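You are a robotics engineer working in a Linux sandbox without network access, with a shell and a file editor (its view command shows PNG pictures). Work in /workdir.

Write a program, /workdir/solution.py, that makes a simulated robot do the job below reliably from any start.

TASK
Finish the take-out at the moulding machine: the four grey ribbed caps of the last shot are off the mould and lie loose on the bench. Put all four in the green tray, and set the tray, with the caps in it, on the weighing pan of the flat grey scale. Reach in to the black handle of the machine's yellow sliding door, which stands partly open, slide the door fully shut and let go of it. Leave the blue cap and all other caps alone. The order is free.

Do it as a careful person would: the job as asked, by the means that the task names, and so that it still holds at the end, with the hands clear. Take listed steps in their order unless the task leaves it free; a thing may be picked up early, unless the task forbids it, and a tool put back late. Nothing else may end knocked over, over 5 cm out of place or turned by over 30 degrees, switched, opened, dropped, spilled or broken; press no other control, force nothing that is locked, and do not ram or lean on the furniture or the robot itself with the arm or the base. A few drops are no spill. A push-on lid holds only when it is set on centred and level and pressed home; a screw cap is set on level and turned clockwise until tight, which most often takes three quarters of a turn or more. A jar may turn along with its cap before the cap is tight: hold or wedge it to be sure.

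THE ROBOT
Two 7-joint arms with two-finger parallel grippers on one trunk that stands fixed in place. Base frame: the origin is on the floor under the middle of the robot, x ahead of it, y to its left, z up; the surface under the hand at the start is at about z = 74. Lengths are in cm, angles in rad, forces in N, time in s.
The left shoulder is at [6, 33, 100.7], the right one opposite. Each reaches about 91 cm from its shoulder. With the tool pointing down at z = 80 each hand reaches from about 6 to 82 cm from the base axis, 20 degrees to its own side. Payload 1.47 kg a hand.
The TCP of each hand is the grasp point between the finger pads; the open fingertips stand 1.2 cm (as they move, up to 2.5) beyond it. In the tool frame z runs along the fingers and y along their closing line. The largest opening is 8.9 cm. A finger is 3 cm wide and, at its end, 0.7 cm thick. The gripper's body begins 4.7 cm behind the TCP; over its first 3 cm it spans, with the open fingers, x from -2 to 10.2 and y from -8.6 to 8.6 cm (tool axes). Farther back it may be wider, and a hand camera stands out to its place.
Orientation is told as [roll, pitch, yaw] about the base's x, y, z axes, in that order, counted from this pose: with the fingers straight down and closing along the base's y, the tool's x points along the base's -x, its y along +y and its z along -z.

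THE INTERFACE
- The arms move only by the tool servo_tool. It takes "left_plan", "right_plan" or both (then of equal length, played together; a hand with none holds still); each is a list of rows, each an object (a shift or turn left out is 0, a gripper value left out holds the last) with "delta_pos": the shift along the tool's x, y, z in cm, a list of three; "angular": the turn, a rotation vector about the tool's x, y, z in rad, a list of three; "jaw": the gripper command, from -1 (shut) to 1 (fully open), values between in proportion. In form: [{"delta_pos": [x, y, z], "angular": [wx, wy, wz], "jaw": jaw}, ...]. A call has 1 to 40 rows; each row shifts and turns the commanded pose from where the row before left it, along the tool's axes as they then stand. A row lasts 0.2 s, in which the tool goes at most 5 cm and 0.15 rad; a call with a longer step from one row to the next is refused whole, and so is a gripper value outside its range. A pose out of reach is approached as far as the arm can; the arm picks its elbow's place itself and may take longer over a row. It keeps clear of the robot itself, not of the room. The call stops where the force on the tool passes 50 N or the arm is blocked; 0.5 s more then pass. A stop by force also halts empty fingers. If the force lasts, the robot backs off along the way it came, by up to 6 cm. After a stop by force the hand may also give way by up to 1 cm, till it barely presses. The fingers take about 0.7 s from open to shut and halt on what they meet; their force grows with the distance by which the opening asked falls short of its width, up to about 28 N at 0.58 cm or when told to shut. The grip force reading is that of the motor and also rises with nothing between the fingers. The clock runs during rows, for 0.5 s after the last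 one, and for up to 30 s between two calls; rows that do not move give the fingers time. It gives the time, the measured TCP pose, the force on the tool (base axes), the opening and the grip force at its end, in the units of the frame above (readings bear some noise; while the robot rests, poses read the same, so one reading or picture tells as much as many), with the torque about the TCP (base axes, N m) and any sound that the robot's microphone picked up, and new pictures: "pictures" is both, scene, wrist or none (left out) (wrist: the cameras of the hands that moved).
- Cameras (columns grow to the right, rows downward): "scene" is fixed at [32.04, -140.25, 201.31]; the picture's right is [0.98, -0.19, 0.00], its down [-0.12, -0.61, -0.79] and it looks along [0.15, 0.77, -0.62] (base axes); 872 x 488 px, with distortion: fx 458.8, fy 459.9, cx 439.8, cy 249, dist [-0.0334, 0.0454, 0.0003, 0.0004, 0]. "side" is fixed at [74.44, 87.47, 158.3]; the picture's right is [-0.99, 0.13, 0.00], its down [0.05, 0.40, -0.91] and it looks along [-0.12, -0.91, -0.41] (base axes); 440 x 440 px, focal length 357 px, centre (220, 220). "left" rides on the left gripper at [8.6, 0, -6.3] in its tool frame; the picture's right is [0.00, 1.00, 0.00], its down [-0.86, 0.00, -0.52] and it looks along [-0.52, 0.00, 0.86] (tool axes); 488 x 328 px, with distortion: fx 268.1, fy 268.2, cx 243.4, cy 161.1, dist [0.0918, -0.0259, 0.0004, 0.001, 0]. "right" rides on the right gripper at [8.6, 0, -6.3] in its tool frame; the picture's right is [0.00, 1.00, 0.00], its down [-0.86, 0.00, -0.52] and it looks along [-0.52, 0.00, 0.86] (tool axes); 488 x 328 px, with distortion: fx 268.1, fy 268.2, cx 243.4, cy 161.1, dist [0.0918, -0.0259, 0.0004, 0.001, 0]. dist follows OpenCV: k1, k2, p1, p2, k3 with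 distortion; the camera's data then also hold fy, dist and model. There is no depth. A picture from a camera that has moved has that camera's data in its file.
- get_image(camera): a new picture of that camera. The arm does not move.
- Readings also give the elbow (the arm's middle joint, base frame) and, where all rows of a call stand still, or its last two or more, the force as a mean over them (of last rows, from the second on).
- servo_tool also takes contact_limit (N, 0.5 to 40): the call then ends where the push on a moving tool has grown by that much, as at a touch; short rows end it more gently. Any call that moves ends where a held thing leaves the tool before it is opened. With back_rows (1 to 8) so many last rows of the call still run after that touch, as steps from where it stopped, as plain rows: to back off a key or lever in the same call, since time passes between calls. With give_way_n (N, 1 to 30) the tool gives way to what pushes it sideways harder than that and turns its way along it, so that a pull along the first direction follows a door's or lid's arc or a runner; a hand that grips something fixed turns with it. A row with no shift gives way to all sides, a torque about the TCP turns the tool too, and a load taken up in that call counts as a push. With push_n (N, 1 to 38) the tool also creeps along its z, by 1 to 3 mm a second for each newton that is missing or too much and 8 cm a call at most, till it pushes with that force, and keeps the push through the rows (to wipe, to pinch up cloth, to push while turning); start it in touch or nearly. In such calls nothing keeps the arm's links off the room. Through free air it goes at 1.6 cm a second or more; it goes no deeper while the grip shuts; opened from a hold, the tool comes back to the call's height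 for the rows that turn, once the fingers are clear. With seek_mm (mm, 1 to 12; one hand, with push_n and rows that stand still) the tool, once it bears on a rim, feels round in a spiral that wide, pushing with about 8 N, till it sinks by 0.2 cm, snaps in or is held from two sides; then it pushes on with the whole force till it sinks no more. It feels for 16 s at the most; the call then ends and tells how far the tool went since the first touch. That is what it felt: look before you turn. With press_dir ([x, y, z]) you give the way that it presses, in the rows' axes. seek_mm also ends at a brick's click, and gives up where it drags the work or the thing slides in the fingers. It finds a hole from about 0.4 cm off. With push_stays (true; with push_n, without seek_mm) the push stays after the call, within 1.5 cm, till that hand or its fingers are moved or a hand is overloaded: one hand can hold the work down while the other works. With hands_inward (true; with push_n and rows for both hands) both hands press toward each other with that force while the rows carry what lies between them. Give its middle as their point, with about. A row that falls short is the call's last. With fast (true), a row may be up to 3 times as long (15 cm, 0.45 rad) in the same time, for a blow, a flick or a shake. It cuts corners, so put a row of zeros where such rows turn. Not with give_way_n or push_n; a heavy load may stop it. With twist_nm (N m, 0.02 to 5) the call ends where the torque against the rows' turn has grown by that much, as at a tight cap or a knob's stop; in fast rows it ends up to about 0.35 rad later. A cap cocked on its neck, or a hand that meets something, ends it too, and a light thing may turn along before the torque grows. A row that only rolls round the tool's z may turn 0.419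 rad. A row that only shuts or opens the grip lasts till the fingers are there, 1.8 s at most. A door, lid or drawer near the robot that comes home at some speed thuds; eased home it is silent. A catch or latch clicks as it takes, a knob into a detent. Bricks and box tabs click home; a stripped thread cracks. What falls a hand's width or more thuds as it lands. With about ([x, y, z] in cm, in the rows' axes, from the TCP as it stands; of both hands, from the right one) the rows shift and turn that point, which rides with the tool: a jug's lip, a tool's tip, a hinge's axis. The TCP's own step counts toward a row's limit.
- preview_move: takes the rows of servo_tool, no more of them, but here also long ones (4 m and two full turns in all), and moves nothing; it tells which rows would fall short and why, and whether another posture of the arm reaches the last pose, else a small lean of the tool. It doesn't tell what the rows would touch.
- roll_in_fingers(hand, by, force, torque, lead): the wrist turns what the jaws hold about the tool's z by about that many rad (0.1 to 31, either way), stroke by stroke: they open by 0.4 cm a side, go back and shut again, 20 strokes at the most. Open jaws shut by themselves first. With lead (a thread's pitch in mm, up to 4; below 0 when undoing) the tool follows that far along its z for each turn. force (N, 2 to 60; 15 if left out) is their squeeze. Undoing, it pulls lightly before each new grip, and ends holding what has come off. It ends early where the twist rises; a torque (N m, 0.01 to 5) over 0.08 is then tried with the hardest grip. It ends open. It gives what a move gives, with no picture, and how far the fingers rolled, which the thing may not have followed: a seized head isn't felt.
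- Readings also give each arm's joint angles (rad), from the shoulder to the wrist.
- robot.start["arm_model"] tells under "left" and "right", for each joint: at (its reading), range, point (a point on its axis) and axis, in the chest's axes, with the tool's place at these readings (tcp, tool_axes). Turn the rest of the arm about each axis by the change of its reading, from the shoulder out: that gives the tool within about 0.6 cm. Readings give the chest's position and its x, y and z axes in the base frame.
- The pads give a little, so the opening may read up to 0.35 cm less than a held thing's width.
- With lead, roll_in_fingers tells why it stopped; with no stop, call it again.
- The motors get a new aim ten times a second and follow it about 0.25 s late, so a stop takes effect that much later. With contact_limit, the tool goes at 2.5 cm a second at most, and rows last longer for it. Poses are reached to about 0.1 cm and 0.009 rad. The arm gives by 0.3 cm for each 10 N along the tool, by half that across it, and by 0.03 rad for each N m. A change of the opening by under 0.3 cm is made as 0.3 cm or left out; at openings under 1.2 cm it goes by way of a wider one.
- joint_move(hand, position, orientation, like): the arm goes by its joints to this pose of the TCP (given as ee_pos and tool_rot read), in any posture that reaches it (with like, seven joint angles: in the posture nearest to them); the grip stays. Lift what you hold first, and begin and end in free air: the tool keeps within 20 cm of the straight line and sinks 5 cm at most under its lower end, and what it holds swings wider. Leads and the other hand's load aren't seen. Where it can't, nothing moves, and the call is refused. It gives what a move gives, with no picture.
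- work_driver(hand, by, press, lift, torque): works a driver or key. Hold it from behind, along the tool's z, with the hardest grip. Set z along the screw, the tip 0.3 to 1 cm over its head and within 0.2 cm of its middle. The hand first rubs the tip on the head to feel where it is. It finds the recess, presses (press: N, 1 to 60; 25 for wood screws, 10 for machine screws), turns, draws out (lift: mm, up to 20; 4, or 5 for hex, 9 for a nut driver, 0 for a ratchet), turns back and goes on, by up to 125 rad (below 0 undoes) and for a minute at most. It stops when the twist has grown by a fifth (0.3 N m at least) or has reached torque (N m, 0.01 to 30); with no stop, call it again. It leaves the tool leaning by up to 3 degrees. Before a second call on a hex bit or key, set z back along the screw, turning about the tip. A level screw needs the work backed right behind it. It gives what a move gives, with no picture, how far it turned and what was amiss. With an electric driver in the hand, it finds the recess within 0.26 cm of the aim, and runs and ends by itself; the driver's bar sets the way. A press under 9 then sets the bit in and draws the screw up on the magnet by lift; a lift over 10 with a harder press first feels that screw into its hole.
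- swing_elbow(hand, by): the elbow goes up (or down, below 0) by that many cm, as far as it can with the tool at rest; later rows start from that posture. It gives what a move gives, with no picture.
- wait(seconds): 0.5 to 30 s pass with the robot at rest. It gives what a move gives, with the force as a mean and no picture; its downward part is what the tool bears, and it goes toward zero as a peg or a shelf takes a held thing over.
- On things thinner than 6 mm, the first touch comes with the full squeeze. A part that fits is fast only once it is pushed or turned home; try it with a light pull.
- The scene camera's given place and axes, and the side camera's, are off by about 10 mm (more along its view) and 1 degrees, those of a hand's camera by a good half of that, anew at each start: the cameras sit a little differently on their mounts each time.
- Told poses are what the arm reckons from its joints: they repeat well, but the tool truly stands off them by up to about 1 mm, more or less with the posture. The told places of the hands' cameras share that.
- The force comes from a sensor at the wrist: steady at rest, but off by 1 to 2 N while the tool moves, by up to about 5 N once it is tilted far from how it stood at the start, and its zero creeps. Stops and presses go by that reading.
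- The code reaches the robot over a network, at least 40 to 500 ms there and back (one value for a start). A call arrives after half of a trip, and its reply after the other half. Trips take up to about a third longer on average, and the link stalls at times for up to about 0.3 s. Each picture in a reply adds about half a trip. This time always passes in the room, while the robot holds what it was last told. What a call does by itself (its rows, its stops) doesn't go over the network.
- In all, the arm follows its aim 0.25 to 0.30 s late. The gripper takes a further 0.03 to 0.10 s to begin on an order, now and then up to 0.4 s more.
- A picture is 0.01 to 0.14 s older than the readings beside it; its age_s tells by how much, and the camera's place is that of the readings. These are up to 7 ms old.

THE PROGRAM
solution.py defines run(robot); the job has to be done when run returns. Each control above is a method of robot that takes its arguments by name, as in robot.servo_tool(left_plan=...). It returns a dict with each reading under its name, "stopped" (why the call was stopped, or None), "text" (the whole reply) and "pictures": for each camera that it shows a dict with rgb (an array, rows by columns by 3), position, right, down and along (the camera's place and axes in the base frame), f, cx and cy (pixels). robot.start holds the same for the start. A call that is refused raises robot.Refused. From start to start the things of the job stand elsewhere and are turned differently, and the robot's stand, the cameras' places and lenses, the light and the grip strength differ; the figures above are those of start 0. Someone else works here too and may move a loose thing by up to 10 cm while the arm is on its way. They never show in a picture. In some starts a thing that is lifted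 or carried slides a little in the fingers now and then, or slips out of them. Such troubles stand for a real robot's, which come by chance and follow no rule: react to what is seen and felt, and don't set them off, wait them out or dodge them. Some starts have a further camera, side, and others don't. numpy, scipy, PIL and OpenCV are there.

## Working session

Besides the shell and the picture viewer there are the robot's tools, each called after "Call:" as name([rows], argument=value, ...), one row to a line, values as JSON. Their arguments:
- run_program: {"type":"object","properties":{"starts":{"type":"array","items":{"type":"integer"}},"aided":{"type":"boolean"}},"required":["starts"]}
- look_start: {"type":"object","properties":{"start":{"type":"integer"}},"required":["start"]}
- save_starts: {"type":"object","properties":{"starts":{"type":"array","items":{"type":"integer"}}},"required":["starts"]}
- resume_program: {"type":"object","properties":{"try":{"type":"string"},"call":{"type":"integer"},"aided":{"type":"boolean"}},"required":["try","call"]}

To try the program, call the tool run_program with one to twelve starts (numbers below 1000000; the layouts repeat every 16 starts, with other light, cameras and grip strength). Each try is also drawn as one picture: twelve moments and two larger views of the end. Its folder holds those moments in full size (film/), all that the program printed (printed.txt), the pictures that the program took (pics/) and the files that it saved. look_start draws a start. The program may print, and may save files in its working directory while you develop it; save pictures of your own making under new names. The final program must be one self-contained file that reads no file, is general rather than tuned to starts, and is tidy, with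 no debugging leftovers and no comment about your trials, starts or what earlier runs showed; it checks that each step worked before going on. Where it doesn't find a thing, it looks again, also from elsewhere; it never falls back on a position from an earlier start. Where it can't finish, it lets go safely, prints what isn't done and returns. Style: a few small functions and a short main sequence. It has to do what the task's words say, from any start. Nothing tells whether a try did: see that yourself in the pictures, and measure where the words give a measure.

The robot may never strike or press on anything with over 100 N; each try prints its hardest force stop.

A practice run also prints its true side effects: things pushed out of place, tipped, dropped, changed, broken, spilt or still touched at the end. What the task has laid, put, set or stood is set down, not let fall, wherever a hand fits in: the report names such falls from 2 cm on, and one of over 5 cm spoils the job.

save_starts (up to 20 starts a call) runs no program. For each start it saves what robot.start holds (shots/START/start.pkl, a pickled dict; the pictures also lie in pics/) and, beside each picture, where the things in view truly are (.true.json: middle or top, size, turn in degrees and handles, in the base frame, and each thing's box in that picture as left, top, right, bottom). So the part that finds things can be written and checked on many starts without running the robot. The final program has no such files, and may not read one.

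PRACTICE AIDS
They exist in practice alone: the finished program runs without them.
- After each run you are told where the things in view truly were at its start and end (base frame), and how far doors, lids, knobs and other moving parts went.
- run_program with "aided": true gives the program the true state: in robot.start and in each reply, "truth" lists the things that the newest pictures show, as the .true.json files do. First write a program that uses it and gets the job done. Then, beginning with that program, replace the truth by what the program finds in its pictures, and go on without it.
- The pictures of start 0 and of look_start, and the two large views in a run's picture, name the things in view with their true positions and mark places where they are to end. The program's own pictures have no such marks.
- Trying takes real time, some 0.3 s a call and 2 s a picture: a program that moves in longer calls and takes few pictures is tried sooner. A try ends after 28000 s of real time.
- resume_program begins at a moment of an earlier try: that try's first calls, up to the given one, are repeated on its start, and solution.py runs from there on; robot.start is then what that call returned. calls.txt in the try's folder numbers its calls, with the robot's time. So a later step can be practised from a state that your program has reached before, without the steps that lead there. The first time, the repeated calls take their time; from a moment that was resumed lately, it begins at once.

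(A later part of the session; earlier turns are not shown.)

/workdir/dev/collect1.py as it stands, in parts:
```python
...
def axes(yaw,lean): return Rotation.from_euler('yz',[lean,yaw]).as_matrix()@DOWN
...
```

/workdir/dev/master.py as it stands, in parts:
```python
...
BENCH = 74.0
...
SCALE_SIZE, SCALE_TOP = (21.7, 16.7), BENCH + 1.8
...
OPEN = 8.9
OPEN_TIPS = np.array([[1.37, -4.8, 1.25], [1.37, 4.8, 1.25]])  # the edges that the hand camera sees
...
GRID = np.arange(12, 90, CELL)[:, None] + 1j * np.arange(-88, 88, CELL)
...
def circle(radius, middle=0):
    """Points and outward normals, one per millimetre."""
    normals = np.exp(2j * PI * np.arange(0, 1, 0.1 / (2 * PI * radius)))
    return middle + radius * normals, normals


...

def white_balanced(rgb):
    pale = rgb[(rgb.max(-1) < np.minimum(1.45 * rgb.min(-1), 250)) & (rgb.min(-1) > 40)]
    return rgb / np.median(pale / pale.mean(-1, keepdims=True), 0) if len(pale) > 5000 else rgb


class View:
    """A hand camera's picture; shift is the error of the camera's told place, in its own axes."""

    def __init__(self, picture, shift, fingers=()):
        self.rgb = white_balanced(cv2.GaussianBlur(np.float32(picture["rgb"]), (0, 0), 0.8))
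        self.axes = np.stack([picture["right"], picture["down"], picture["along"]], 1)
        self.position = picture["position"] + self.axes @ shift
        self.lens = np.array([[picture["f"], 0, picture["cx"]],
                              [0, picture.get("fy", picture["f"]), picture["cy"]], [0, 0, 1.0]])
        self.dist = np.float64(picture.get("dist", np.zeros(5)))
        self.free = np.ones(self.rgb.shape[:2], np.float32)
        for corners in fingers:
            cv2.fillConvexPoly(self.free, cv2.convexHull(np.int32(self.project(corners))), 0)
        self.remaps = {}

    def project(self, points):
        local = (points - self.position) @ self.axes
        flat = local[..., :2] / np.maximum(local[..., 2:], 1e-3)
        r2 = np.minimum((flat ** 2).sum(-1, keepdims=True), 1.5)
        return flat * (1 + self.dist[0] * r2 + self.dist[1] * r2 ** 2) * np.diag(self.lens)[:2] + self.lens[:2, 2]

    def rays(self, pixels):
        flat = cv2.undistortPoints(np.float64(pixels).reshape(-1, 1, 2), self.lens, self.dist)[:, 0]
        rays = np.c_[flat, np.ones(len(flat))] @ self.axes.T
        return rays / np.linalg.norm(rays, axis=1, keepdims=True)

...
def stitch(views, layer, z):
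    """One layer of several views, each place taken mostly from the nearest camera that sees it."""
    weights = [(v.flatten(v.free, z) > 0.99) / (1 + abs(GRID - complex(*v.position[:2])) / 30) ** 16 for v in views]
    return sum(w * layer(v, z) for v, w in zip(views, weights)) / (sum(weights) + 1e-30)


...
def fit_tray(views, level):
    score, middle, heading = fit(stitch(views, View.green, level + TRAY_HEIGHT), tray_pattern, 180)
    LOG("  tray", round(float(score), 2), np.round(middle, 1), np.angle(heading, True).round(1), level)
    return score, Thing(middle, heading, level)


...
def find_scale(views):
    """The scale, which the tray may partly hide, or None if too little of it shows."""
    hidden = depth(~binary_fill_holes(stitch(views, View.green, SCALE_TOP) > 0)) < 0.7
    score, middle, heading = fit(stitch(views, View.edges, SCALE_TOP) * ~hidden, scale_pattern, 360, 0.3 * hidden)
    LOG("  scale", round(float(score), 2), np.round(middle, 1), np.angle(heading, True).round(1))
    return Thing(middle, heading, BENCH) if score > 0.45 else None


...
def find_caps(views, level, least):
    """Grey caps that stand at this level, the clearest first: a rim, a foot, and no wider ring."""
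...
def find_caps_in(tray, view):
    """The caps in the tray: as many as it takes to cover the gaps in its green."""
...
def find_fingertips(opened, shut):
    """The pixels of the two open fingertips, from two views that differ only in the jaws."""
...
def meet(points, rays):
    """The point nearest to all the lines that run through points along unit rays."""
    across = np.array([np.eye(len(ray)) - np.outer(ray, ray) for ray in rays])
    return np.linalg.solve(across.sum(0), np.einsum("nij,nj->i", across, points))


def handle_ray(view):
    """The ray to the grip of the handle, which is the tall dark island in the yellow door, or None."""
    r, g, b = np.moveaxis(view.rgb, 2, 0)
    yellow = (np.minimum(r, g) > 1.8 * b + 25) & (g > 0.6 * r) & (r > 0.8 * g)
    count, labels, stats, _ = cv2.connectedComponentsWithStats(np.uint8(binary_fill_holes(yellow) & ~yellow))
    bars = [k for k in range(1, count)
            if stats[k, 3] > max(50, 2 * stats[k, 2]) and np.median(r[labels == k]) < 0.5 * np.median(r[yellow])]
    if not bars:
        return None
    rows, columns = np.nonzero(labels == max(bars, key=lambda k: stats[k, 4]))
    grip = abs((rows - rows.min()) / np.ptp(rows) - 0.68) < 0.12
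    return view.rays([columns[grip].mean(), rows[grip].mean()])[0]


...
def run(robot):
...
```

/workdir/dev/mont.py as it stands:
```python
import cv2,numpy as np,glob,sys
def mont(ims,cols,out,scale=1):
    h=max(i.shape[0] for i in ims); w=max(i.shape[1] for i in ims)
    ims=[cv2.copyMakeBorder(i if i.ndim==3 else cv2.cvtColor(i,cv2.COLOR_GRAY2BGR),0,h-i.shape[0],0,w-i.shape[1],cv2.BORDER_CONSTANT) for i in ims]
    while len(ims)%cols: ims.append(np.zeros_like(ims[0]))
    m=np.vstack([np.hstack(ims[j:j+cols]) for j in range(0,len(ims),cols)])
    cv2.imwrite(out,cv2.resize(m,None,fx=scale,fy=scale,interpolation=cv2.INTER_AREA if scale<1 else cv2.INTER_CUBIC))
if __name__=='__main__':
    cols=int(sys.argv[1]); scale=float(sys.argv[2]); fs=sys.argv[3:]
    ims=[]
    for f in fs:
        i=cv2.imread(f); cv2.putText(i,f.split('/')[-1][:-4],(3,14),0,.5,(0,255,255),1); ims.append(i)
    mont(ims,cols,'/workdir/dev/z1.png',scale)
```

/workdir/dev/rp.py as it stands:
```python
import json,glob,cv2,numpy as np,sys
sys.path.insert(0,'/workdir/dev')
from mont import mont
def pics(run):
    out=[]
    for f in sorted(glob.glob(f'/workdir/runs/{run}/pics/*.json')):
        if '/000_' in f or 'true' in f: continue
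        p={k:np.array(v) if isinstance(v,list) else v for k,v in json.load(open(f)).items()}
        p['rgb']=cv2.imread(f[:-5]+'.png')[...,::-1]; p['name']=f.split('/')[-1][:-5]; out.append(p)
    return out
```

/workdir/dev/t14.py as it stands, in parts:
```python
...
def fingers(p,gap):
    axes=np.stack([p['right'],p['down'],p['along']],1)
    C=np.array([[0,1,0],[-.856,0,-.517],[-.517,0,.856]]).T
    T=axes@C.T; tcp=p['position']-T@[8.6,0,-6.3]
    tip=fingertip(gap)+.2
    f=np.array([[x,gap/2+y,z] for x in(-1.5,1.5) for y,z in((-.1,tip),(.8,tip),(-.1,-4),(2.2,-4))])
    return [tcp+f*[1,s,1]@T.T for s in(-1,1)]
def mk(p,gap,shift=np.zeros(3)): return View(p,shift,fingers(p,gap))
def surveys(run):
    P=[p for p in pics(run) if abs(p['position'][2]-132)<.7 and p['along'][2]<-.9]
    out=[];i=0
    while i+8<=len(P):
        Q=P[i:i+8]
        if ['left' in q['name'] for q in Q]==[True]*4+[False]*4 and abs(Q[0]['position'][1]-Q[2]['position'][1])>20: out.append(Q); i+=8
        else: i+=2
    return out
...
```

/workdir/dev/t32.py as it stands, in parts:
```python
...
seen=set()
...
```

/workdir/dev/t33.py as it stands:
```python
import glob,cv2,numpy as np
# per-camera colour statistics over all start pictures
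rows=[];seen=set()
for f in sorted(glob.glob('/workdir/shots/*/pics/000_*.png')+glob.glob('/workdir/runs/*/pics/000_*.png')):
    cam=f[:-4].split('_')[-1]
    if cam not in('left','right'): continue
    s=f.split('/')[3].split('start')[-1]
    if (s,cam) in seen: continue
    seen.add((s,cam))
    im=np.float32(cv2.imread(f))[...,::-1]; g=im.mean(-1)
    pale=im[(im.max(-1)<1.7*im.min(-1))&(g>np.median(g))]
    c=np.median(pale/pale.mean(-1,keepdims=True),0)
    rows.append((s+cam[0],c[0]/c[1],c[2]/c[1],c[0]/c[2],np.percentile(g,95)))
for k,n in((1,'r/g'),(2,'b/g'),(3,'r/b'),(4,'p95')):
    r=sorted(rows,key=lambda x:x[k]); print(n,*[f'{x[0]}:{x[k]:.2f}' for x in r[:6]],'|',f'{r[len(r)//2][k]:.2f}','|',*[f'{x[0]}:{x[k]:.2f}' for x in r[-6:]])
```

Call:
save_starts(starts=[2102,2103,2104,2105,2106,2107,2108,2109,2110,2111,2112,2113,2114,2115,2116,2117,2118,2119,2120,2121])

```text
shots/2102: start.pkl, pics/000_scene.true.json, pics/000_right.true.json, pics/000_left.true.json, pics/000_side.true.json
shots/2103: start.pkl, pics/000_scene.true.json, pics/000_right.true.json, pics/000_left.true.json, pics/000_side.true.json
shots/2104: start.pkl, pics/000_scene.true.json, pics/000_right.true.json, pics/000_left.true.json, pics/000_side.true.json
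shots/2105: start.pkl, pics/000_scene.true.json, pics/000_right.true.json, pics/000_left.true.json, pics/000_side.true.json
shots/2106: start.pkl, pics/000_scene.true.json, pics/000_right.true.json, pics/000_left.true.json, pics/000_side.true.json
shots/2107: start.pkl, pics/000_scene.true.json, pics/000_right.true.json, pics/000_left.true.json, pics/000_side.true.json
shots/2108: start.pkl, pics/000_scene.true.json, pics/000_right.true.json, pics/000_left.true.json, pics/000_side.true.json
shots/2109: start.pkl, pics/000_scene.true.json, pics/000_right.true.json, pics/000_left.true.json, pics/000_side.true.json
shots/2110: start.pkl, pics/000_scene.true.json, pics/000_right.true.json, pics/000_left.true.json, pics/000_side.true.json
shots/2111: start.pkl, pics/000_scene.true.json, pics/000_right.true.json, pics/000_left.true.json, pics/000_side.true.json
shots/2112: start.pkl, pics/000_scene.true.json, pics/000_right.true.json, pics/000_left.true.json, pics/000_side.true.json
shots/2113: start.pkl, pics/000_scene.true.json, pics/000_right.true.json, pics/000_left.true.json, pics/000_side.true.json
shots/2114: start.pkl, pics/000_scene.true.json, pics/000_right.true.json, pics/000_left.true.json, pics/000_side.true.json
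shots/2115: start.pkl, pics/000_scene.true.json, pics/000_right.true.json, pics/000_left.true.json, pics/000_side.true.json
shots/2116: start.pkl, pics/000_scene.true.json, pics/000_right.true.json, pics/000_left.true.json, pics/000_side.true.json
shots/2117: start.pkl, pics/000_scene.true.json, pics/000_right.true.json, pics/000_left.true.json, pics/000_side.true.json
shots/2118: start.pkl, pics/000_scene.true.json, pics/000_right.true.json, pics/000_left.true.json, pics/000_side.true.json
shots/2119: start.pkl, pics/000_scene.true.json, pics/000_right.true.json, pics/000_left.true.json, pics/000_side.true.json
shots/2120: start.pkl, pics/000_scene.true.json, pics/000_right.true.json, pics/000_left.true.json, pics/000_side.true.json
shots/2121: start.pkl, pics/000_scene.true.json, pics/000_right.true.json, pics/000_left.true.json, pics/000_side.true.json
```

```bash
cd /workdir/dev && python3 t33.py; python3 t32.py; cat > t34.py <<'E'
import glob,cv2,numpy as np
# the same for the fixed cameras, to see what kinds of fault exist
rows=[];seen=set()
for f in sorted(glob.glob('/workdir/shots/*/pics/000_*.png')+glob.glob('/workdir/runs/*/pics/000_*.png')):
    cam=f[:-4].split('_')[-1]
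    if cam not in('scene','side'): continue
    s=f.split('/')[3].split('start')[-1]
    if (s,cam) in seen: continue
    seen.add((s,cam))
    im=np.float32(cv2.imread(f))[...,::-1]; g=im.mean(-1)
    pale=im[(im.max(-1)<1.7*im.min(-1))&(g>np.median(g))]
    c=np.median(pale/pale.mean(-1,keepdims=True),0)
    lap=abs(g-cv2.GaussianBlur(g,(0,0),1.))
    rows.append((s+cam[:2],c[0]/c[1],c[2]/c[1],c[0]/c[2],np.percentile(g,95),np.median(lap)/np.median(g)*100,np.percentile(lap,99.5)/np.percentile(g,95)*100,cam))
for cam in('scene','side'):
  for k,n in((1,'r/g'),(2,'b/g'),(3,'r/b'),(4,'p95'),(5,'noise'),(6,'sharp')):
    r=sorted([x for x in rows if x[-1]==cam],key=lambda x:x[k]); print(n,*[f'{x[0]}:{x[k]:.2f}' for x in r[:4]],'|',f'{r[len(r)//2][k]:.2f}','|',*[f'{x[0]}:{x[k]:.2f}' for x in r[-4:]])
E
python3 t34.py
```

```text
r/g 2092r:0.87 2117l:0.87 2046r:0.89 2027l:0.89 2093r:0.89 11l:0.90 | 0.97 | 2061l:1.05 2066l:1.06 2013l:1.06 314r:1.07 206l:1.09 999998l:1.22
b/g 999998l:0.91 314r:0.95 2004l:0.96 2077r:0.96 2066l:0.96 314l:0.96 | 1.05 | 2092r:1.13 2082l:1.13 2093r:1.13 204r:1.14 608r:1.14 2067r:1.19
r/b 2092r:0.77 2093r:0.79 2046r:0.79 2117l:0.80 2027l:0.80 204r:0.80 | 0.92 | 2004l:1.07 2077r:1.08 2066l:1.10 206l:1.12 314r:1.12 999998l:1.33
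p95 609l:34.67 24r:110.00 5r:117.00 2039r:118.33 2011r:123.33 2048r:124.67 | 160.67 | 15r:204.33 30008l:205.00 119r:209.00 601l:213.67 2036l:216.00 2065r:226.67
448
median 609l:24.33 24r:41.33 5r:45.00 2011r:48.33 712r:50.00 | mid 92.33 | 17l:154.00 2036r:155.33 30008l:157.00 119r:158.67 601l:161.33
p95 609l:34.67 24r:110.00 5r:117.00 2039r:118.33 2011r:123.33 | mid 160.67 | 30008l:205.00 119r:209.00 601l:213.67 2036l:216.00 2065r:226.67
clip 0l:0.00 0r:0.00 2l:0.00 2r:0.00 18l:0.00 | mid 0.00 | 119r:0.01 2098r:0.01 2016r:0.01 2036l:0.01 2036r:0.02
noise 2057l:0.34 30008l:0.34 2013r:0.35 11l:0.36 209l:0.37 | mid 0.85 | 9r:2.20 104r:2.22 609l:2.25 2033r:2.31 713r:2.50
sharp 400010l:5.18 402l:5.39 20l:6.04 106l:6.07 2055r:6.08 | mid 11.90 | 2038r:21.56 2036r:21.69 2111r:21.71 2011r:22.30 2030r:24.51
cast 1004l:0.00 6l:0.00 307l:0.00 2049l:0.00 603l:0.00 | mid 0.05 | 2046r:0.12 2093r:0.12 2092r:0.13 2067r:0.13 999998l:0.17
r/g 2055sc:0.87 504sc:0.90 2038sc:0.90 607sc:0.90 | 0.99 | 716sc:1.04 2051sc:1.05 111sc:1.06 610sc:1.08
b/g 716sc:0.93 6sc:0.96 610sc:0.96 207sc:0.96 | 1.02 | 504sc:1.09 2035sc:1.09 607sc:1.10 104sc:1.11
r/b 104sc:0.82 607sc:0.83 504sc:0.83 2055sc:0.83 | 0.97 | 2051sc:1.09 111sc:1.10 716sc:1.11 610sc:1.12
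p95 205sc:117.67 305sc:173.00 2041sc:173.33 701sc:173.33 | 212.33 | 2105sc:253.33 15sc:254.67 17sc:254.67 14sc:255.00
noise 311sc:0.31 2024sc:0.32 2099sc:0.32 2004sc:0.32 | 0.77 | 2118sc:1.67 2002sc:1.70 2050sc:1.71 205sc:2.01
sharp 502sc:9.96 203sc:10.11 19sc:10.24 708sc:10.70 | 15.87 | 211sc:27.51 2010sc:27.85 8sc:28.43 34sc:30.21
r/g 717si:0.86 106si:0.90 2030si:0.91 2032si:0.92 | 0.99 | 2077si:1.05 702si:1.05 2064si:1.06 207si:1.06
b/g 2064si:0.95 207si:0.95 314si:0.96 13si:0.96 | 1.02 | 18si:1.09 2083si:1.09 2040si:1.09 106si:1.11
r/b 717si:0.81 106si:0.81 18si:0.86 2084si:0.87 | 0.97 | 702si:1.08 2077si:1.08 207si:1.11 2064si:1.11
p95 2104si:156.00 7si:157.33 2074si:158.00 605si:164.67 | 203.33 | 2106si:246.67 2026si:251.33 2080si:253.33 2048si:254.00
noise 2008si:0.48 2068si:0.50 2061si:0.50 2002si:0.51 | 0.90 | 2100si:1.62 2098si:1.65 2071si:1.73 716si:1.78
sharp 2103si:16.26 505si:16.30 2008si:16.73 110si:16.76 | 27.56 | 603si:46.88 2004si:47.88 2009si:48.63 18si:49.57
```

View /workdir/dev/z1.png

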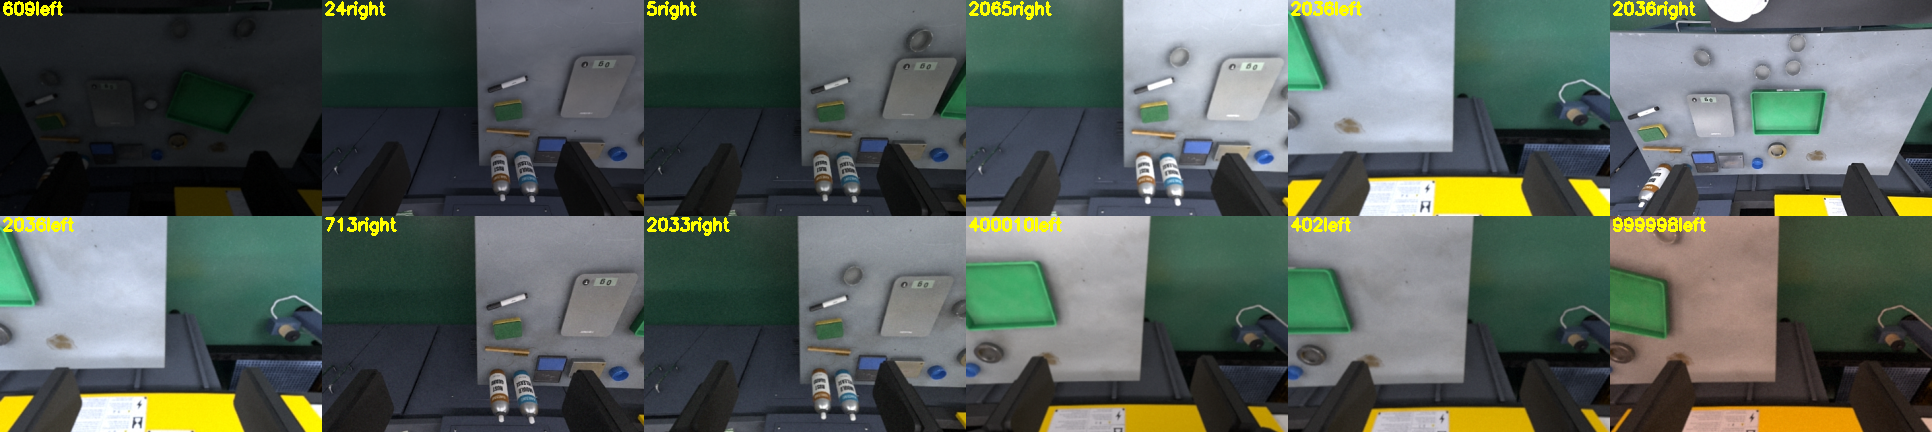

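```bash
cd /workdir/dev && cp master.py master_v2.py && python3 - <<'E'
s=open('master.py').read()
old=s[s.index('def white_balanced'):s.index('class View')]
new='''def normalised(rgb):
    """The picture at a standard brightness, with its pale parts made neutral."""
    rgb = rgb * max(1, 150 / (np.percentile(rgb.max(-1), 97) + 1))
    for spread in (1.9, 1.45):
        pale = rgb[(rgb.max(-1) < np.minimum(spread * rgb.min(-1), 250)) & (rgb.min(-1) > 40)]
        if len(pale) > 5000:
            rgb = rgb / np.median(pale / pale.mean(-1, keepdims=True), 0)
    return np.float32(rgb)


'''
s=s.replace(old,new).replace('white_balanced(cv2','normalised(cv2')
s=s.replace('yellow = (np.minimum(r, g) > 1.8 * b + 25) & (g > 0.6 * r) & (r > 0.8 * g)','yellow = np.minimum(r, g) > 1.8 * b + 25')
open('master.py','w').write(s)
E
cat > t35.py <<'E'
import sys,importlib,re
from rp import *
import t14
from multiprocessing import Pool
import master, master_v2
D={'none':(1,1,1),'dark':(.17,.17,.17),'orange':(1.3,1,.78),'blue':(.76,1,1.25),'green':(.85,1.1,.85),'magenta':(1.1,.85,1.1),'bright':(1.5,1.5,1.5)}
def deg(p,k):
    q=dict(p); q['rgb']=np.uint8(np.clip(p['rgb']*np.array(D[k])+(np.random.normal(0,.7,p['rgb'].shape) if k=='dark' else 0)+.5,0,255)); return q
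def job(run):
    P=[p for p in pics(run) if p['along'][2]>-.7 and abs(p['position'][2]-140)<6]
    out={}
    for M in (master_v2,master):
        M.LOG=lambda *a:None
    for p in P:
        ref=master_v2.handle_ray(master_v2.View(p,np.zeros(3)))
        for k in D:
            q=deg(p,k)
            for M in (master_v2,master):
                r=M.handle_ray(M.View(q,np.zeros(3)))
                res='same' if (r is None and ref is None) else 'lost' if r is None else 'new' if ref is None else 'same' if np.linalg.norm(r-ref)<.012 else 'off'
                out.setdefault((k,M.__name__,res),[]).append(run[4:]+'/'+p['name'])
    return out
if __name__=='__main__':
    runs=[r.split('/')[-1] for r in sorted(glob.glob('/workdir/runs/021_*')+glob.glob('/workdir/runs/016_*')) if '609' not in r]
    tot={}
    with Pool(2) as pool:
        for o in pool.map(job,runs):
            for k,v in o.items(): tot.setdefault(k,[]).extend(v)
    for k in sorted(tot): print(k,len(tot[k]),tot[k][:4] if k[2]!='same' else '')
E
time python3 t35.py
```

```text
('blue', 'master', 'same') 168 
('blue', 'master_v2', 'same') 168 
('bright', 'master', 'new') 1 ['start2/013_left']
('bright', 'master', 'off') 14 ['start200/043_left', 'start203/026_left', 'start207/028_left', 'start207/043_left']
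('bright', 'master', 'same') 153 
('bright', 'master_v2', 'new') 1 ['start2/013_left']
('bright', 'master_v2', 'off') 11 ['start203/026_left', 'start207/028_left', 'start207/043_left', 'start210/051_right']
('bright', 'master_v2', 'same') 156 
('dark', 'master', 'same') 168 
('dark', 'master_v2', 'lost') 21 ['start204/016_left', 'start205/035_right', 'start206/016_left', 'start206/023_right']
('dark', 'master_v2', 'off') 94 ['start200/009_left', 'start200/013_left', 'start200/025_left', 'start200/027_left']
('dark', 'master_v2', 'same') 53 
('green', 'master', 'same') 168 
('green', 'master_v2', 'same') 168 
('magenta', 'master', 'same') 168 
('magenta', 'master_v2', 'same') 168 
('none', 'master', 'same') 168 
('none', 'master_v2', 'same') 168 
('orange', 'master', 'same') 168 
('orange', 'master_v2', 'lost') 3 ['start206/016_left', 'start207/025_left', 'start207/028_left']
('orange', 'master_v2', 'off') 1 ['start601/027_left']
('orange', 'master_v2', 'same') 164 
real	1m6.323s
user	2m3.447s
sys	0m3.530s
```

```bash
cd /workdir/dev && cat > t36.py <<'E'
from t35 import *
ims=[]
for r,n in (('016_start200','043_left'),('016_start203','026_left'),('016_start207','028_left'),('016_start207','043_left'),('016_start210','051_right'),('021_start2','013_left')):
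    p=[q for q in pics(r) if q['name']==n][0]
    ref=master.handle_ray(master.View(p,np.zeros(3))); V=master.View(deg(p,'bright'),np.zeros(3)); ray=master.handle_ray(V)
    print(r,n,None if ref is None else np.linalg.norm(ray-ref))
    R,G,B=np.moveaxis(V.rgb,2,0); im=np.uint8(np.clip(V.rgb,0,255))[...,::-1].copy()
    y=np.minimum(R,G)>1.8*B+25
    ims.append(np.vstack([im,np.uint8(y)[...,None].repeat(3,2)*255]))
cv2.imwrite('z1.png',cv2.resize(np.hstack(ims),None,fx=.6,fy=.6,interpolation=cv2.INTER_AREA))
E
python3 t36.py
```

```text
016_start200 043_left 0.018670866191839115
016_start203 026_left 0.02643781941372978
016_start207 028_left 0.020240345934849985
016_start207 043_left 0.018509517184724177
016_start210 051_right 0.026097128049027744
021_start2 013_left None
```

View /workdir/dev/z1.png

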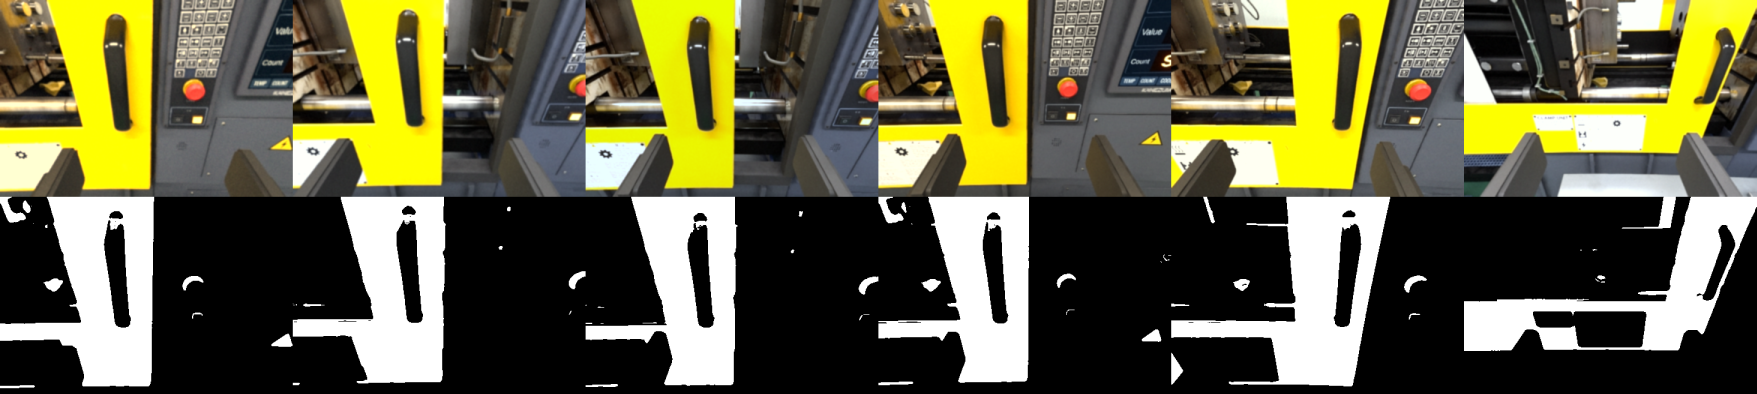

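```bash
cd /workdir/dev && cat > t37.py <<'E'
import sys,re
from rp import *
import t14
from t35 import D,deg
from multiprocessing import Pool
import master, master_v2
from master import BENCH,OPEN,SCALE_TOP
def job(a):
    run,k,name=a
    M=sys.modules[name]; log=[]
    M.LOG=lambda *a: log.append(' '.join(map(str,a)))
    Q=t14.surveys(run)[0]
    Qd=[deg(q,k) for q in Q]
    def cal(Q):
        sh=[]
        for a,b in zip(Q[::2],Q[1::2]):
            s,o=M.View(a,np.zeros(3)),M.View(b,np.zeros(3)); t=M.find_fingertips(o,s)
            C=np.array([[0,1,0],[-.856,0,-.517],[-.517,0,.856]]).T; T=o.axes@C.T; tcp=b['position']-T@[8.6,0,-6.3]
            if t and abs(t[0][1]-t[1][1])<15: sh.append((M.meet(tcp+M.OPEN_TIPS@T.T,o.rays(t))-o.position)@o.axes)
        return (np.median(sh,0) if sh else np.zeros(3)),len(sh)
    (sl,nl),(sr,nr)=cal(Qd[:4]),cal(Qd[4:])
    V=[M.View(q,sl if i<4 else sr,t14.fingers(q,(0,OPEN)[i%2])) for i,q in enumerate(Qd)]
    out=f'{run[9:]} {k:7s} {name[-2:]} cal{nl}{nr} {sl.round(1)}{sr.round(1)} '
    try:
        ts,t=M.fit_tray(V,BENCH); out+=f'T{ts:.2f} {t.middle:.1f} '
        s=M.find_scale(V); out+='S'+log[-1].split()[1]+(f' {s.middle:.1f} ' if s else ' NONE ')
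        M.find_caps(V,BENCH,.25); out+='C '+' '.join(x.split(':')[1] for x in log[-1].split()[1:])
        P=pics(run); last=Q[-1]['name']
        ins=[p for p in P if p['name']>last and abs(p['position'][2]-117)<.7]
        cnt=''
        for p in ins[:5]:
            v=M.View(deg(p,k),sl if 'left' in p['name'] else sr,t14.fingers(p,OPEN)); cnt+=str(len(M.find_caps_in(M.fit_tray([v],BENCH)[1],v)))
        out+=' n'+cnt+' h'
        hov=[p for p in P if p['name']>last and p['position'][2]<100]
        for p in hov[:4]:
            v=M.View(deg(p,k),sl if 'left' in p['name'] else sr,t14.fingers(p,8.2)); M.find_caps([v],BENCH,.12); out+=' '+(log[-1].split()[1].split(':')[1] if ':' in log[-1] else '-')
    except Exception as e: out+=' EXC '+repr(e)
    return out
if __name__=='__main__':
    jobs=[(r,k,m) for r in sys.argv[1].split(',') for k in sys.argv[2].split(',') for m in sys.argv[3].split(',')]
    with Pool(2) as pool:
        for o in pool.imap(job,jobs): print(o,flush=True)
E
time python3 t37.py 021_start609,021_start601,021_start604 none master_v2,master; time python3 t37.py 021_start601,021_start604,021_start607 dark,orange,blue,green,magenta,bright master
```

```text
609 none    v2 cal22 [-0.2  0.   1. ][ 0.5 -0.3  0.9] T0.86 50.6+42.0j S0.55 51.2+3.0j C 0.62 0.60 0.58 0.55 n01234 h 0.34 0.36 0.32 0.30
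609 none    er cal22 [-0.2  0.   1. ][ 0.5 -0.3  0.9] T0.80 50.6+42.2j S0.54 51.2+3.0j C 0.61 0.60 0.57 0.55 n01234 h 0.34 0.36 0.33 0.30
601 none    v2 cal22 [0.6 0.2 0.2][-0.1 -0.9 -0.5] T0.88 51.0+33.0j S0.6 51.0+3.6j C 0.68 0.68 0.64 0.55 n01234 h 0.57 0.59 0.51 0.62
601 none    er cal22 [0.6 0.2 0.2][-0.1 -0.9 -0.5] T0.88 51.0+33.0j S0.6 51.0+3.6j C 0.68 0.68 0.65 0.55 n01234 h 0.57 0.59 0.51 0.62
604 none    v2 cal22 [0.1 0.7 0.8][-0.  -0.7  0.3] T0.90 54.6-2.0j S0.77 50.8-56.6j C 0.74 0.67 0.51 0.38 n01234 h 0.48 0.44 0.49 0.50
604 none    er cal22 [0.1 0.7 0.8][-0.  -0.7  0.3] T0.90 54.6-2.0j S0.77 50.8-56.6j C 0.74 0.67 0.51 0.38 n01234 h 0.48 0.44 0.49 0.50
601 dark    er cal22 [0.6 0.2 0.2][-0.1 -0.9 -0.5] T0.88 51.0+33.4j S0.55 51.0+3.6j C 0.65 0.61 0.60 0.50 n01234 h 0.51 0.50 0.47 0.57
601 orange  er cal22 [0.6 0.2 0.2][-0.1 -0.9 -0.5] T0.88 51.0+33.0j S0.6 51.0+3.6j C 0.68 0.68 0.65 0.57 n01234 h 0.57 0.59 0.52 0.62
601 blue    er cal22 [0.6 0.2 0.2][-0.1 -0.9 -0.5] T0.91 51.0+33.2j S0.6 51.0+3.6j C 0.68 0.68 0.65 0.57 n01234 h 0.57 0.59 0.52 0.62
601 green   er cal22 [0.6 0.2 0.2][-0.1 -0.9 -0.5] T0.88 51.0+33.4j S0.6 51.0+3.6j C 0.68 0.68 0.64 0.55 n01234 h 0.57 0.59 0.51 0.62
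601 magenta er cal22 [0.6 0.2 0.2][-0.1 -0.9 -0.5] T0.88 51.0+33.0j S0.6 51.0+3.6j C 0.68 0.67 0.65 0.56 n01234 h 0.57 0.59 0.51 0.62
601 bright  er cal22 [0.6 0.2 0.2][-0.1 -0.9 -0.5] T0.84 51.0+33.0j S0.5 51.6+25.4j C 0.73 0.72 0.71 0.68 n87454 h 0.64 0.65 0.55 0.66
604 dark    er cal22 [0.1 0.7 0.8][-0.  -0.7  0.3] T0.90 54.6-2.0j S0.71 50.8-56.6j C 0.69 0.63 0.48 0.31 n01234 h 0.41 0.38 0.43 0.43
604 orange  er cal22 [0.1 0.7 0.8][-0.  -0.7  0.3] T0.90 54.6-2.0j S0.77 50.8-56.6j C 0.73 0.66 0.51 0.38 n01234 h 0.48 0.44 0.49 0.50
604 blue    er cal22 [0.1 0.7 0.8][-0.  -0.7  0.3] T0.90 54.6-2.0j S0.77 50.8-56.6j C 0.74 0.66 0.51 0.38 n01234 h 0.48 0.44 0.49 0.50
604 green   er cal22 [0.1 0.7 0.8][-0.  -0.7  0.3] T0.90 54.6-2.0j S0.77 50.8-56.6j C 0.74 0.66 0.51 0.38 n01234 h 0.48 0.44 0.49 0.50
604 magenta er cal22 [0.1 0.7 0.8][-0.  -0.7  0.3] T0.90 54.6-2.0j S0.77 50.8-56.6j C 0.74 0.66 0.51 0.38 n01234 h 0.48 0.44 0.49 0.50
604 bright  er cal22 [0.1 0.7 0.8][-0.  -0.7  0.3] T0.90 54.6-2.0j S0.77 50.8-56.6j C 0.69 0.57 0.52 0.39 n01234 h 0.49 0.45 0.50 0.51
607 dark    er cal22 [ 0.1 -0.2 -1. ][-0.   0.2  0.8] T0.89 44.0+34.4j S0.63 50.8+3.2j C 0.73 0.69 0.66 0.62 n01234 h 0.41 0.42 0.45 0.44
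607 orange  er cal22 [ 0.1 -0.2 -1. ][-0.   0.2  0.8] T0.89 44.0+34.4j S0.69 50.8+3.2j C 0.75 0.74 0.71 0.70 n01234 h 0.47 0.50 0.51 0.51
607 blue    er cal22 [ 0.1 -0.2 -1. ][-0.   0.2  0.8] T0.89 44.0+34.4j S0.69 50.8+3.2j C 0.76 0.74 0.71 0.70 n01234 h 0.47 0.50 0.51 0.51
607 green   er cal22 [ 0.1 -0.2 -1. ][-0.   0.2  0.8] T0.89 44.0+34.4j S0.69 50.8+3.2j C 0.76 0.74 0.70 0.70 n01234 h 0.47 0.50 0.51 0.51
607 magenta er cal22 [ 0.1 -0.2 -1. ][-0.   0.2  0.9] T0.89 44.0+34.4j S0.69 50.8+3.2j C 0.76 0.74 0.71 0.70 n01234 h 0.47 0.50 0.51 0.51
607 bright  er cal22 [ 0.1 -0.2 -1. ][-0.   0.2  0.8] T0.89 44.0+34.4j S0.69 50.8+3.2j C 0.74 0.71 0.71 0.70 n01234 h 0.48 0.51 0.52 0.53
real	0m49.706s
user	1m30.918s
sys	0m2.258s

real	2m28.160s
user	4m43.766s
sys	0m4.948s
```

```bash
cd /workdir/dev && grep -v "^      " ../runs/021_start604/log.txt | head -20; python3 - <<'E'
import t14
from rp import *
Q=t14.surveys('021_start604')[0]
ims=[q['rgb'][...,::-1] for q in Q]
cv2.imwrite('z1.png',np.vstack([np.hstack([ims[2],ims[3]]),np.hstack([ims[4],ims[5]]),np.hstack([ims[6],ims[7]])]))
E
```

```text
handle 90.8 -24.1 [ 90.5 -24.1 121.9   3.1   1.6]
door 10.8 False False
door 9.2 True True
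  tray 0.88 (54.4-2.2j) 128.5 74.0
  tray 0.88 (54-2.2j) 128.5 75.8
  scale 0.75 (50.8-56.6j) 1.0
  peaks 28.6-4.4j:0.72 28.4-41.8j:0.64 42.8-26.6j:0.49
  peaks 28.0-5.0j:0.74 27.8-41.6j:0.67 43.0-25.8j:0.51 39.2-70.0j:0.37
survey (50.8-56.6j) [28.  -5.j  27.8-41.6j 43. -25.8j 39.2-70.j ]
  tray 0.95 (54.6-2j) 129.0 74.0
  tray 0.77 (54.6-2j) 128.5 75.8
  in tray []
cap (28-5j) right 0.1 [4.1 0. ] [ 55.8 -10.7  77.    3.3   0. ]
  peaks 27.8-5.2j:0.48
  tray 0.94 (54.6-2j) 129.0 74.0
  tray 0.77 (54.6-2j) 128.5 75.8
  gap 2.6
  in tray [-7.3+4.6j]
cap (27.8-41.6j) right 0.1 [2.7 0. ] [46.4  1.  77.   3.9  0. ]
  peaks 28.0-41.6j:0.46
```

View /workdir/dev/z1.png

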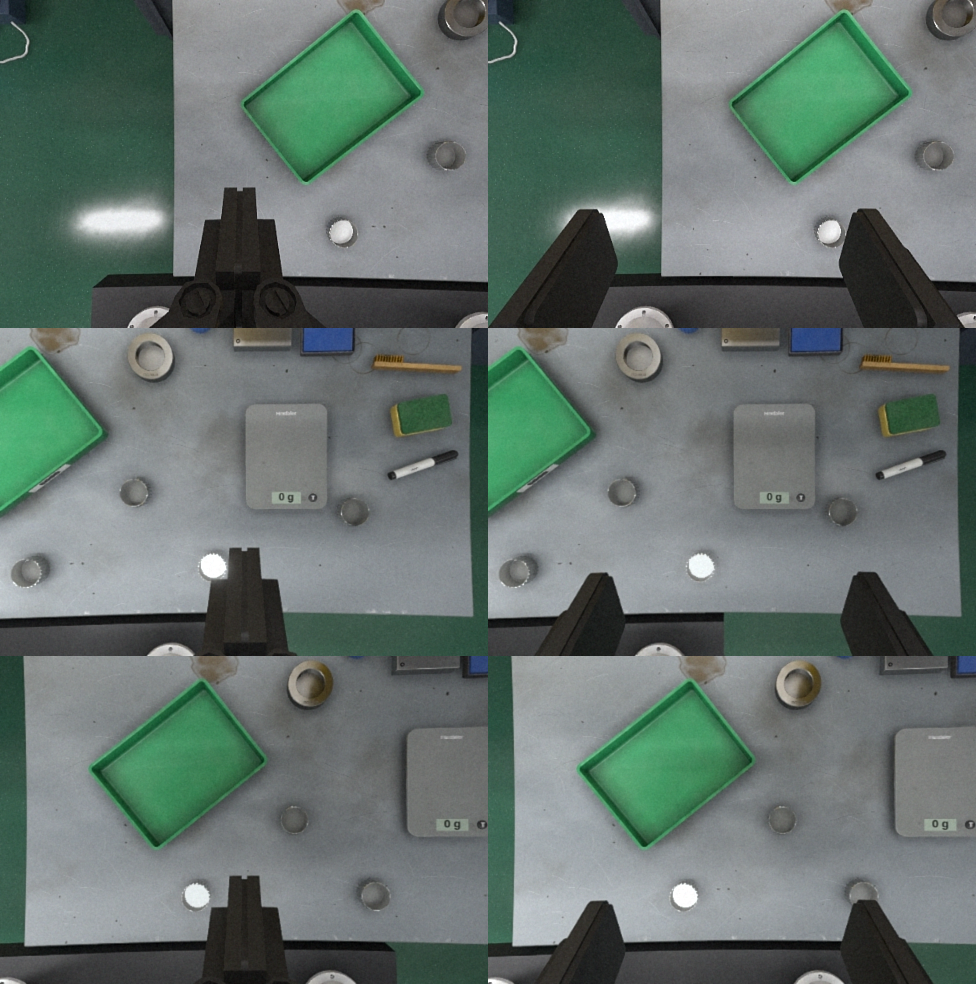

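```bash
cd /workdir/dev && cat > t38.py <<'E'
import sys
from rp import *
import t14, master
from master import *
from multiprocessing import Pool
def job(run):
    log=[]; master.LOG=lambda *a: log.append(' '.join(map(str,a)))
    try: Q=t14.surveys(run)[0]
    except IndexError: return run+' none'
    sl,sr=t14.cal(Q[:4]),t14.cal(Q[4:])
    V=[t14.mk(q,(0,OPEN)[k%2],sl if k<4 else sr) for k,q in enumerate(Q)]
    ys=GRID[0,(stitch(V,View.grey,BENCH)).sum(0)>0].imag
    find_caps(V,BENCH,.15)
    p=log[-1].split()[1:]
    return run[4:]+' '+' '.join(x.split(':')[1] for x in p[:4])+' | '+' '.join(p[4:7])
if __name__=='__main__':
    runs=[r.split('/')[-1] for r in sorted(glob.glob('/workdir/runs/021_*')+glob.glob('/workdir/runs/016_*')+glob.glob('/workdir/runs/020_*'))]
    with Pool(2) as pool:
        for o in pool.imap(job,runs): print(o,flush=True)
E
time python3 t38.py
```

```text
start200 0.77 0.74 0.65 0.63 | 42.4+8.8j:0.16
start201 0.72 0.68 0.67 0.60 | 54.6-33.0j:0.18 42.2+8.6j:0.18 41.4-3.0j:0.16
start202 0.80 0.74 0.64 0.53 | 33.8+48.4j:0.30 41.4-52.8j:0.24 41.6-46.2j:0.23
start203 0.76 0.75 0.63 0.56 | 54.6-32.6j:0.17 42.8-2.8j:0.15 42.2+10.0j:0.15
start204 0.78 0.69 0.58 0.51 | 16.6+35.2j:0.50 29.6+33.0j:0.30 68.6+80.0j:0.21
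start205 0.76 0.70 0.64 0.57 | 34.2+49.0j:0.42 41.6-46.2j:0.21 41.2-52.8j:0.21
start206 0.77 0.71 0.70 0.51 | 30.6+63.0j:0.24 65.8+80.2j:0.23 33.6+49.0j:0.22
start207 0.80 0.72 0.71 0.64 | 42.4+8.6j:0.19 52.0-28.8j:0.16
start208 0.76 0.65 0.55 0.46 | 39.6+45.0j:0.21 42.6-50.6j:0.17 31.4+63.2j:0.16
start209 0.72 0.69 0.57 0.57 | 54.4-32.6j:0.20 43.0+8.8j:0.19 49.6-29.0j:0.18
start210 0.80 0.76 0.66 0.63 | 34.6+49.2j:0.54 41.0-48.0j:0.21 31.6+64.4j:0.19
start211 0.71 0.69 0.65 0.48 | 31.8+37.0j:0.22 30.2+62.8j:0.21 30.0+73.8j:0.21
start500 0.73 0.71 0.70 0.69 | 39.8+46.2j:0.26 33.8+49.6j:0.25 30.4+75.4j:0.22
start501 0.78 0.67 0.65 0.59 | 42.0+8.8j:0.20 50.2-30.0j:0.16
start502 0.74 0.72 0.70 0.66 | 53.8-33.0j:0.19 33.0-38.0j:0.17 42.8+9.2j:0.17
start503 0.84 0.74 0.64 0.55 | 39.4+46.2j:0.25 33.8+50.0j:0.23 31.0+63.8j:0.22
start504 0.76 0.74 0.72 0.61 | 42.8+9.0j:0.19 14.2+38.2j:0.15
start505 0.72 0.71 0.69 0.61 | 42.6+8.6j:0.19 54.0-32.4j:0.16
start0 0.72 0.58 0.57 0.48 | 39.2+44.4j:0.26 66.6+79.2j:0.19 33.2+33.8j:0.18
start2 0.79 0.77 0.66 0.65 | 21.2-43.4j:0.52 30.8+64.0j:0.26 30.4+75.8j:0.24
start601 0.68 0.68 0.65 0.55 | 42.4+9.2j:0.17 54.6-33.0j:0.16
start602 0.75 0.67 0.64 0.64 | 47.0-32.6j:0.49 31.0+64.8j:0.25 30.8+76.0j:0.18
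start603 0.73 0.66 0.60 0.49 | 42.4+9.2j:0.18
start604 0.74 0.67 0.51 0.38 | 67.0+85.6j:0.20 65.4+78.8j:0.18 30.2+63.0j:0.18
start605 0.75 0.72 0.64 0.61 | 33.6+48.2j:0.59 30.4+64.4j:0.25 41.2-46.0j:0.21
start606 0.74 0.72 0.68 0.42 | 30.4+63.0j:0.22 33.6+49.4j:0.22 30.0+74.2j:0.20
start607 0.76 0.74 0.71 0.70 | 54.8-32.6j:0.19 33.4-63.0j:0.17 42.2+8.8j:0.17
start608 0.78 0.65 0.64 0.48 | 39.2+44.2j:0.31 42.2-51.4j:0.17
start609 0.61 0.60 0.57 0.55 | 
start610 0.79 0.72 0.62 0.56 | 34.0+48.0j:0.39 41.8-47.6j:0.22 30.8+63.8j:0.21
real	1m28.373s
user	2m43.570s
sys	0m5.979s
```

```bash
cd /workdir/dev && grep -v "^      " ../runs/021_start2/log.txt | sed -n 4,10p;  grep -v "^      " ../runs/021_start602/log.txt | sed -n 4,10p; python3 - <<'E'
import t14
from rp import *
from master import *
rows=[]
for r,c in (('021_start2',21.2-43.4j),('021_start602',47-32.6j)):
    Q=t14.surveys(r)[0]; ims=[]
    for k in (4,5,6,7):
        v=t14.mk(Q[k],OPEN); im=Q[k]['rgb'][...,::-1].copy()
        u=v.project(np.array([c.real,c.imag,76.6])); cv2.circle(im,tuple(np.int32(u)),24,(0,0,255),1); ims.append(im)
    rows.append(np.hstack(ims))
cv2.imwrite('z1.png',np.vstack(rows))
E
```

```text
  tray 0.89 (48.6-15j) 91.0 74.0
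  tray 0.83 (48.4-14.6j) 89.5 75.8
  scale 0.7 (50.6-46.8j) 1.0
  peaks 33.2-16.0j:0.76 34.0-37.2j:0.69 21.6-20.0j:0.66 34.0+48.6j:0.62 21.6-42.8j:0.53
  peaks 33.6-36.8j:0.80 32.8-16.0j:0.79 21.0-21.0j:0.66 33.8+48.4j:0.65 21.2-43.4j:0.52
survey (50.6-46.8j) [33.6-36.8j 32.8-16.j  21. -21.j  21.2-43.4j]
  tray 0.96 (48.6-15j) 90.0 74.0
  tray 0.89 (48-5.4j) 93.5 74.0
  tray 0.9 (47.8-5.6j) 93.0 75.8
  scale 0.77 (51-47j) 0.5
  peaks 26.8-18.8j:0.72 26.6-47.4j:0.67 23.2-7.0j:0.62 34.6+48.8j:0.61 46.6-34.0j:0.47
  peaks 26.2-19.0j:0.74 26.0-48.6j:0.67 23.0-6.4j:0.66 34.4+48.8j:0.64 47.0-32.6j:0.50
survey (51-47j) [26.2-19.j  26. -48.6j 23.  -6.4j 47. -32.6j]
  tray 0.9 (47.8-5.4j) 94.0 74.0
```

View /workdir/dev/z1.png

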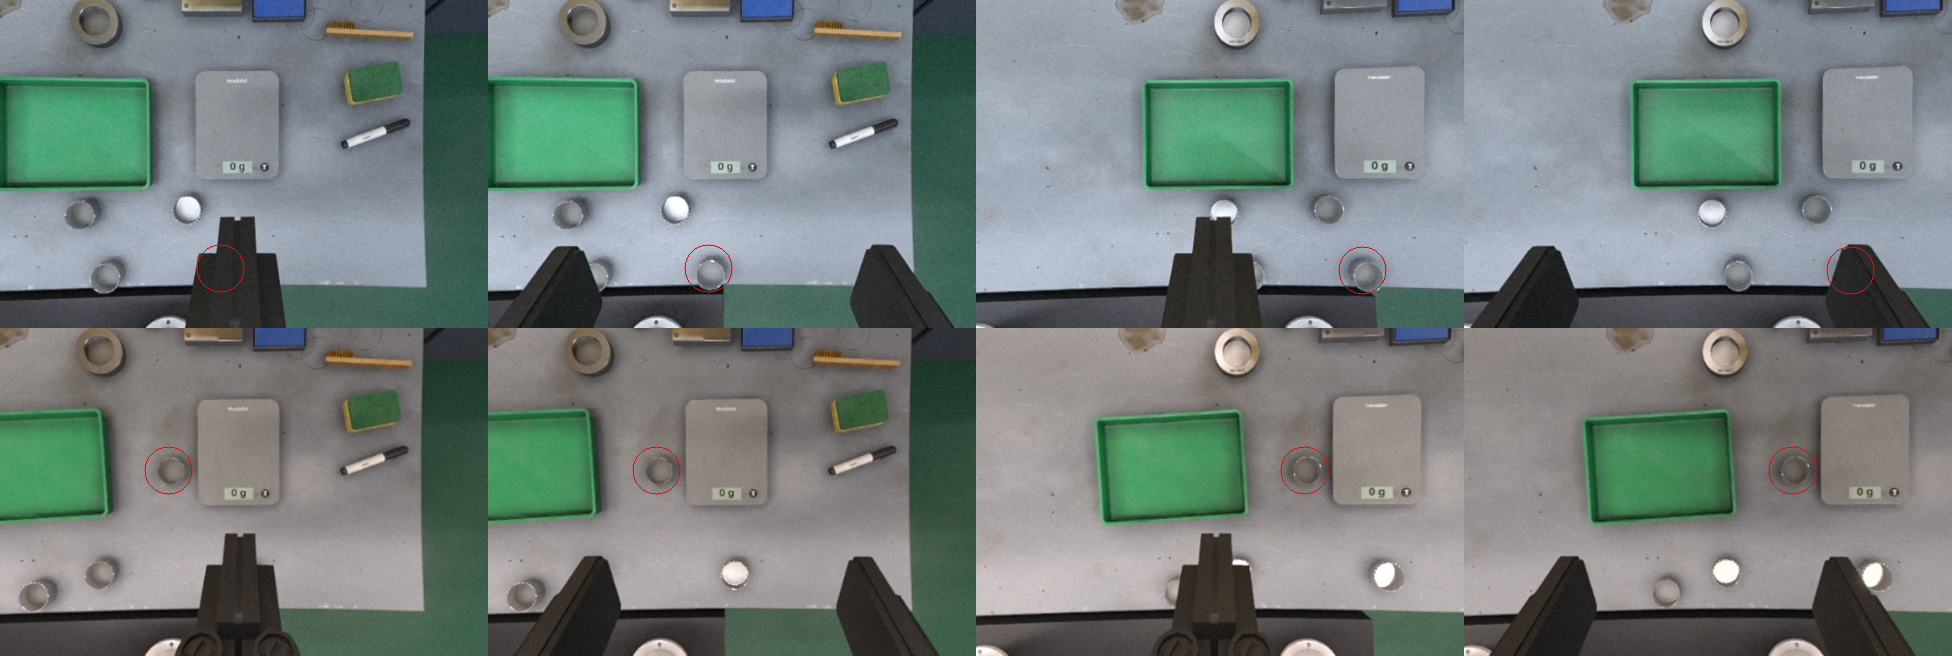

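```bash
cd /workdir/dev && python3 - <<'E'
import t14
from rp import *
from master import *
rows=[]
for r,c in (('016_start204',16.6+35.2j),):
    Q=t14.surveys(r)[0]; ims=[]
    for k in (0,1,2,3):
        v=t14.mk(Q[k],OPEN); im=Q[k]['rgb'][...,::-1].copy()
        u=v.project(np.array([c.real,c.imag,76.6])); cv2.circle(im,tuple(np.int32(u)),24,(0,0,255),1); ims.append(im)
    rows.append(np.hstack(ims))
cv2.imwrite('z1.png',np.vstack(rows))
E
python3 - <<'E'
import json,glob
# range of true cap places over all saved starts
import numpy as np
X=[]
for f in glob.glob('/workdir/shots/*/pics/000_scene.true.json'):
    d=json.load(open(f))
    if not X: print(json.dumps(d)[:700])
    X.append(d)
E
```

```text
{"time_s": 0.0, "things": [{"name": "moulded cap from the upper near mould core", "centre": [29.7, 5.6, 75.3], "size": [5.8, 5.8, 2.6], "yaw": -139.0, "tilt": 0, "foot_top_z": [74.0, 76.6], "box": [352, 287, 367, 301]}, {"name": "green cap tray", "centre": [49.4, -15.3, 75.7], "size": [29.0, 21.0, 3.5], "yaw": 75.0, "tilt": 0, "foot_top_z": [74.0, 77.5], "box": [393, 281, 457, 351]}, {"name": "moulded cap from the upper far mould core", "centre": [25.0, -5.6, 75.3], "size": [5.8, 5.8, 2.6], "yaw": -83.0, "tilt": 0, "foot_top_z": [74.0, 76.6], "box": [347, 309, 363, 325]}, {"name": "moulded cap from the lower near mould core", "centre": [41.7, -38.4, 75.3], "size": [5.8, 5.8, 2.6], "yaw": 102
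```

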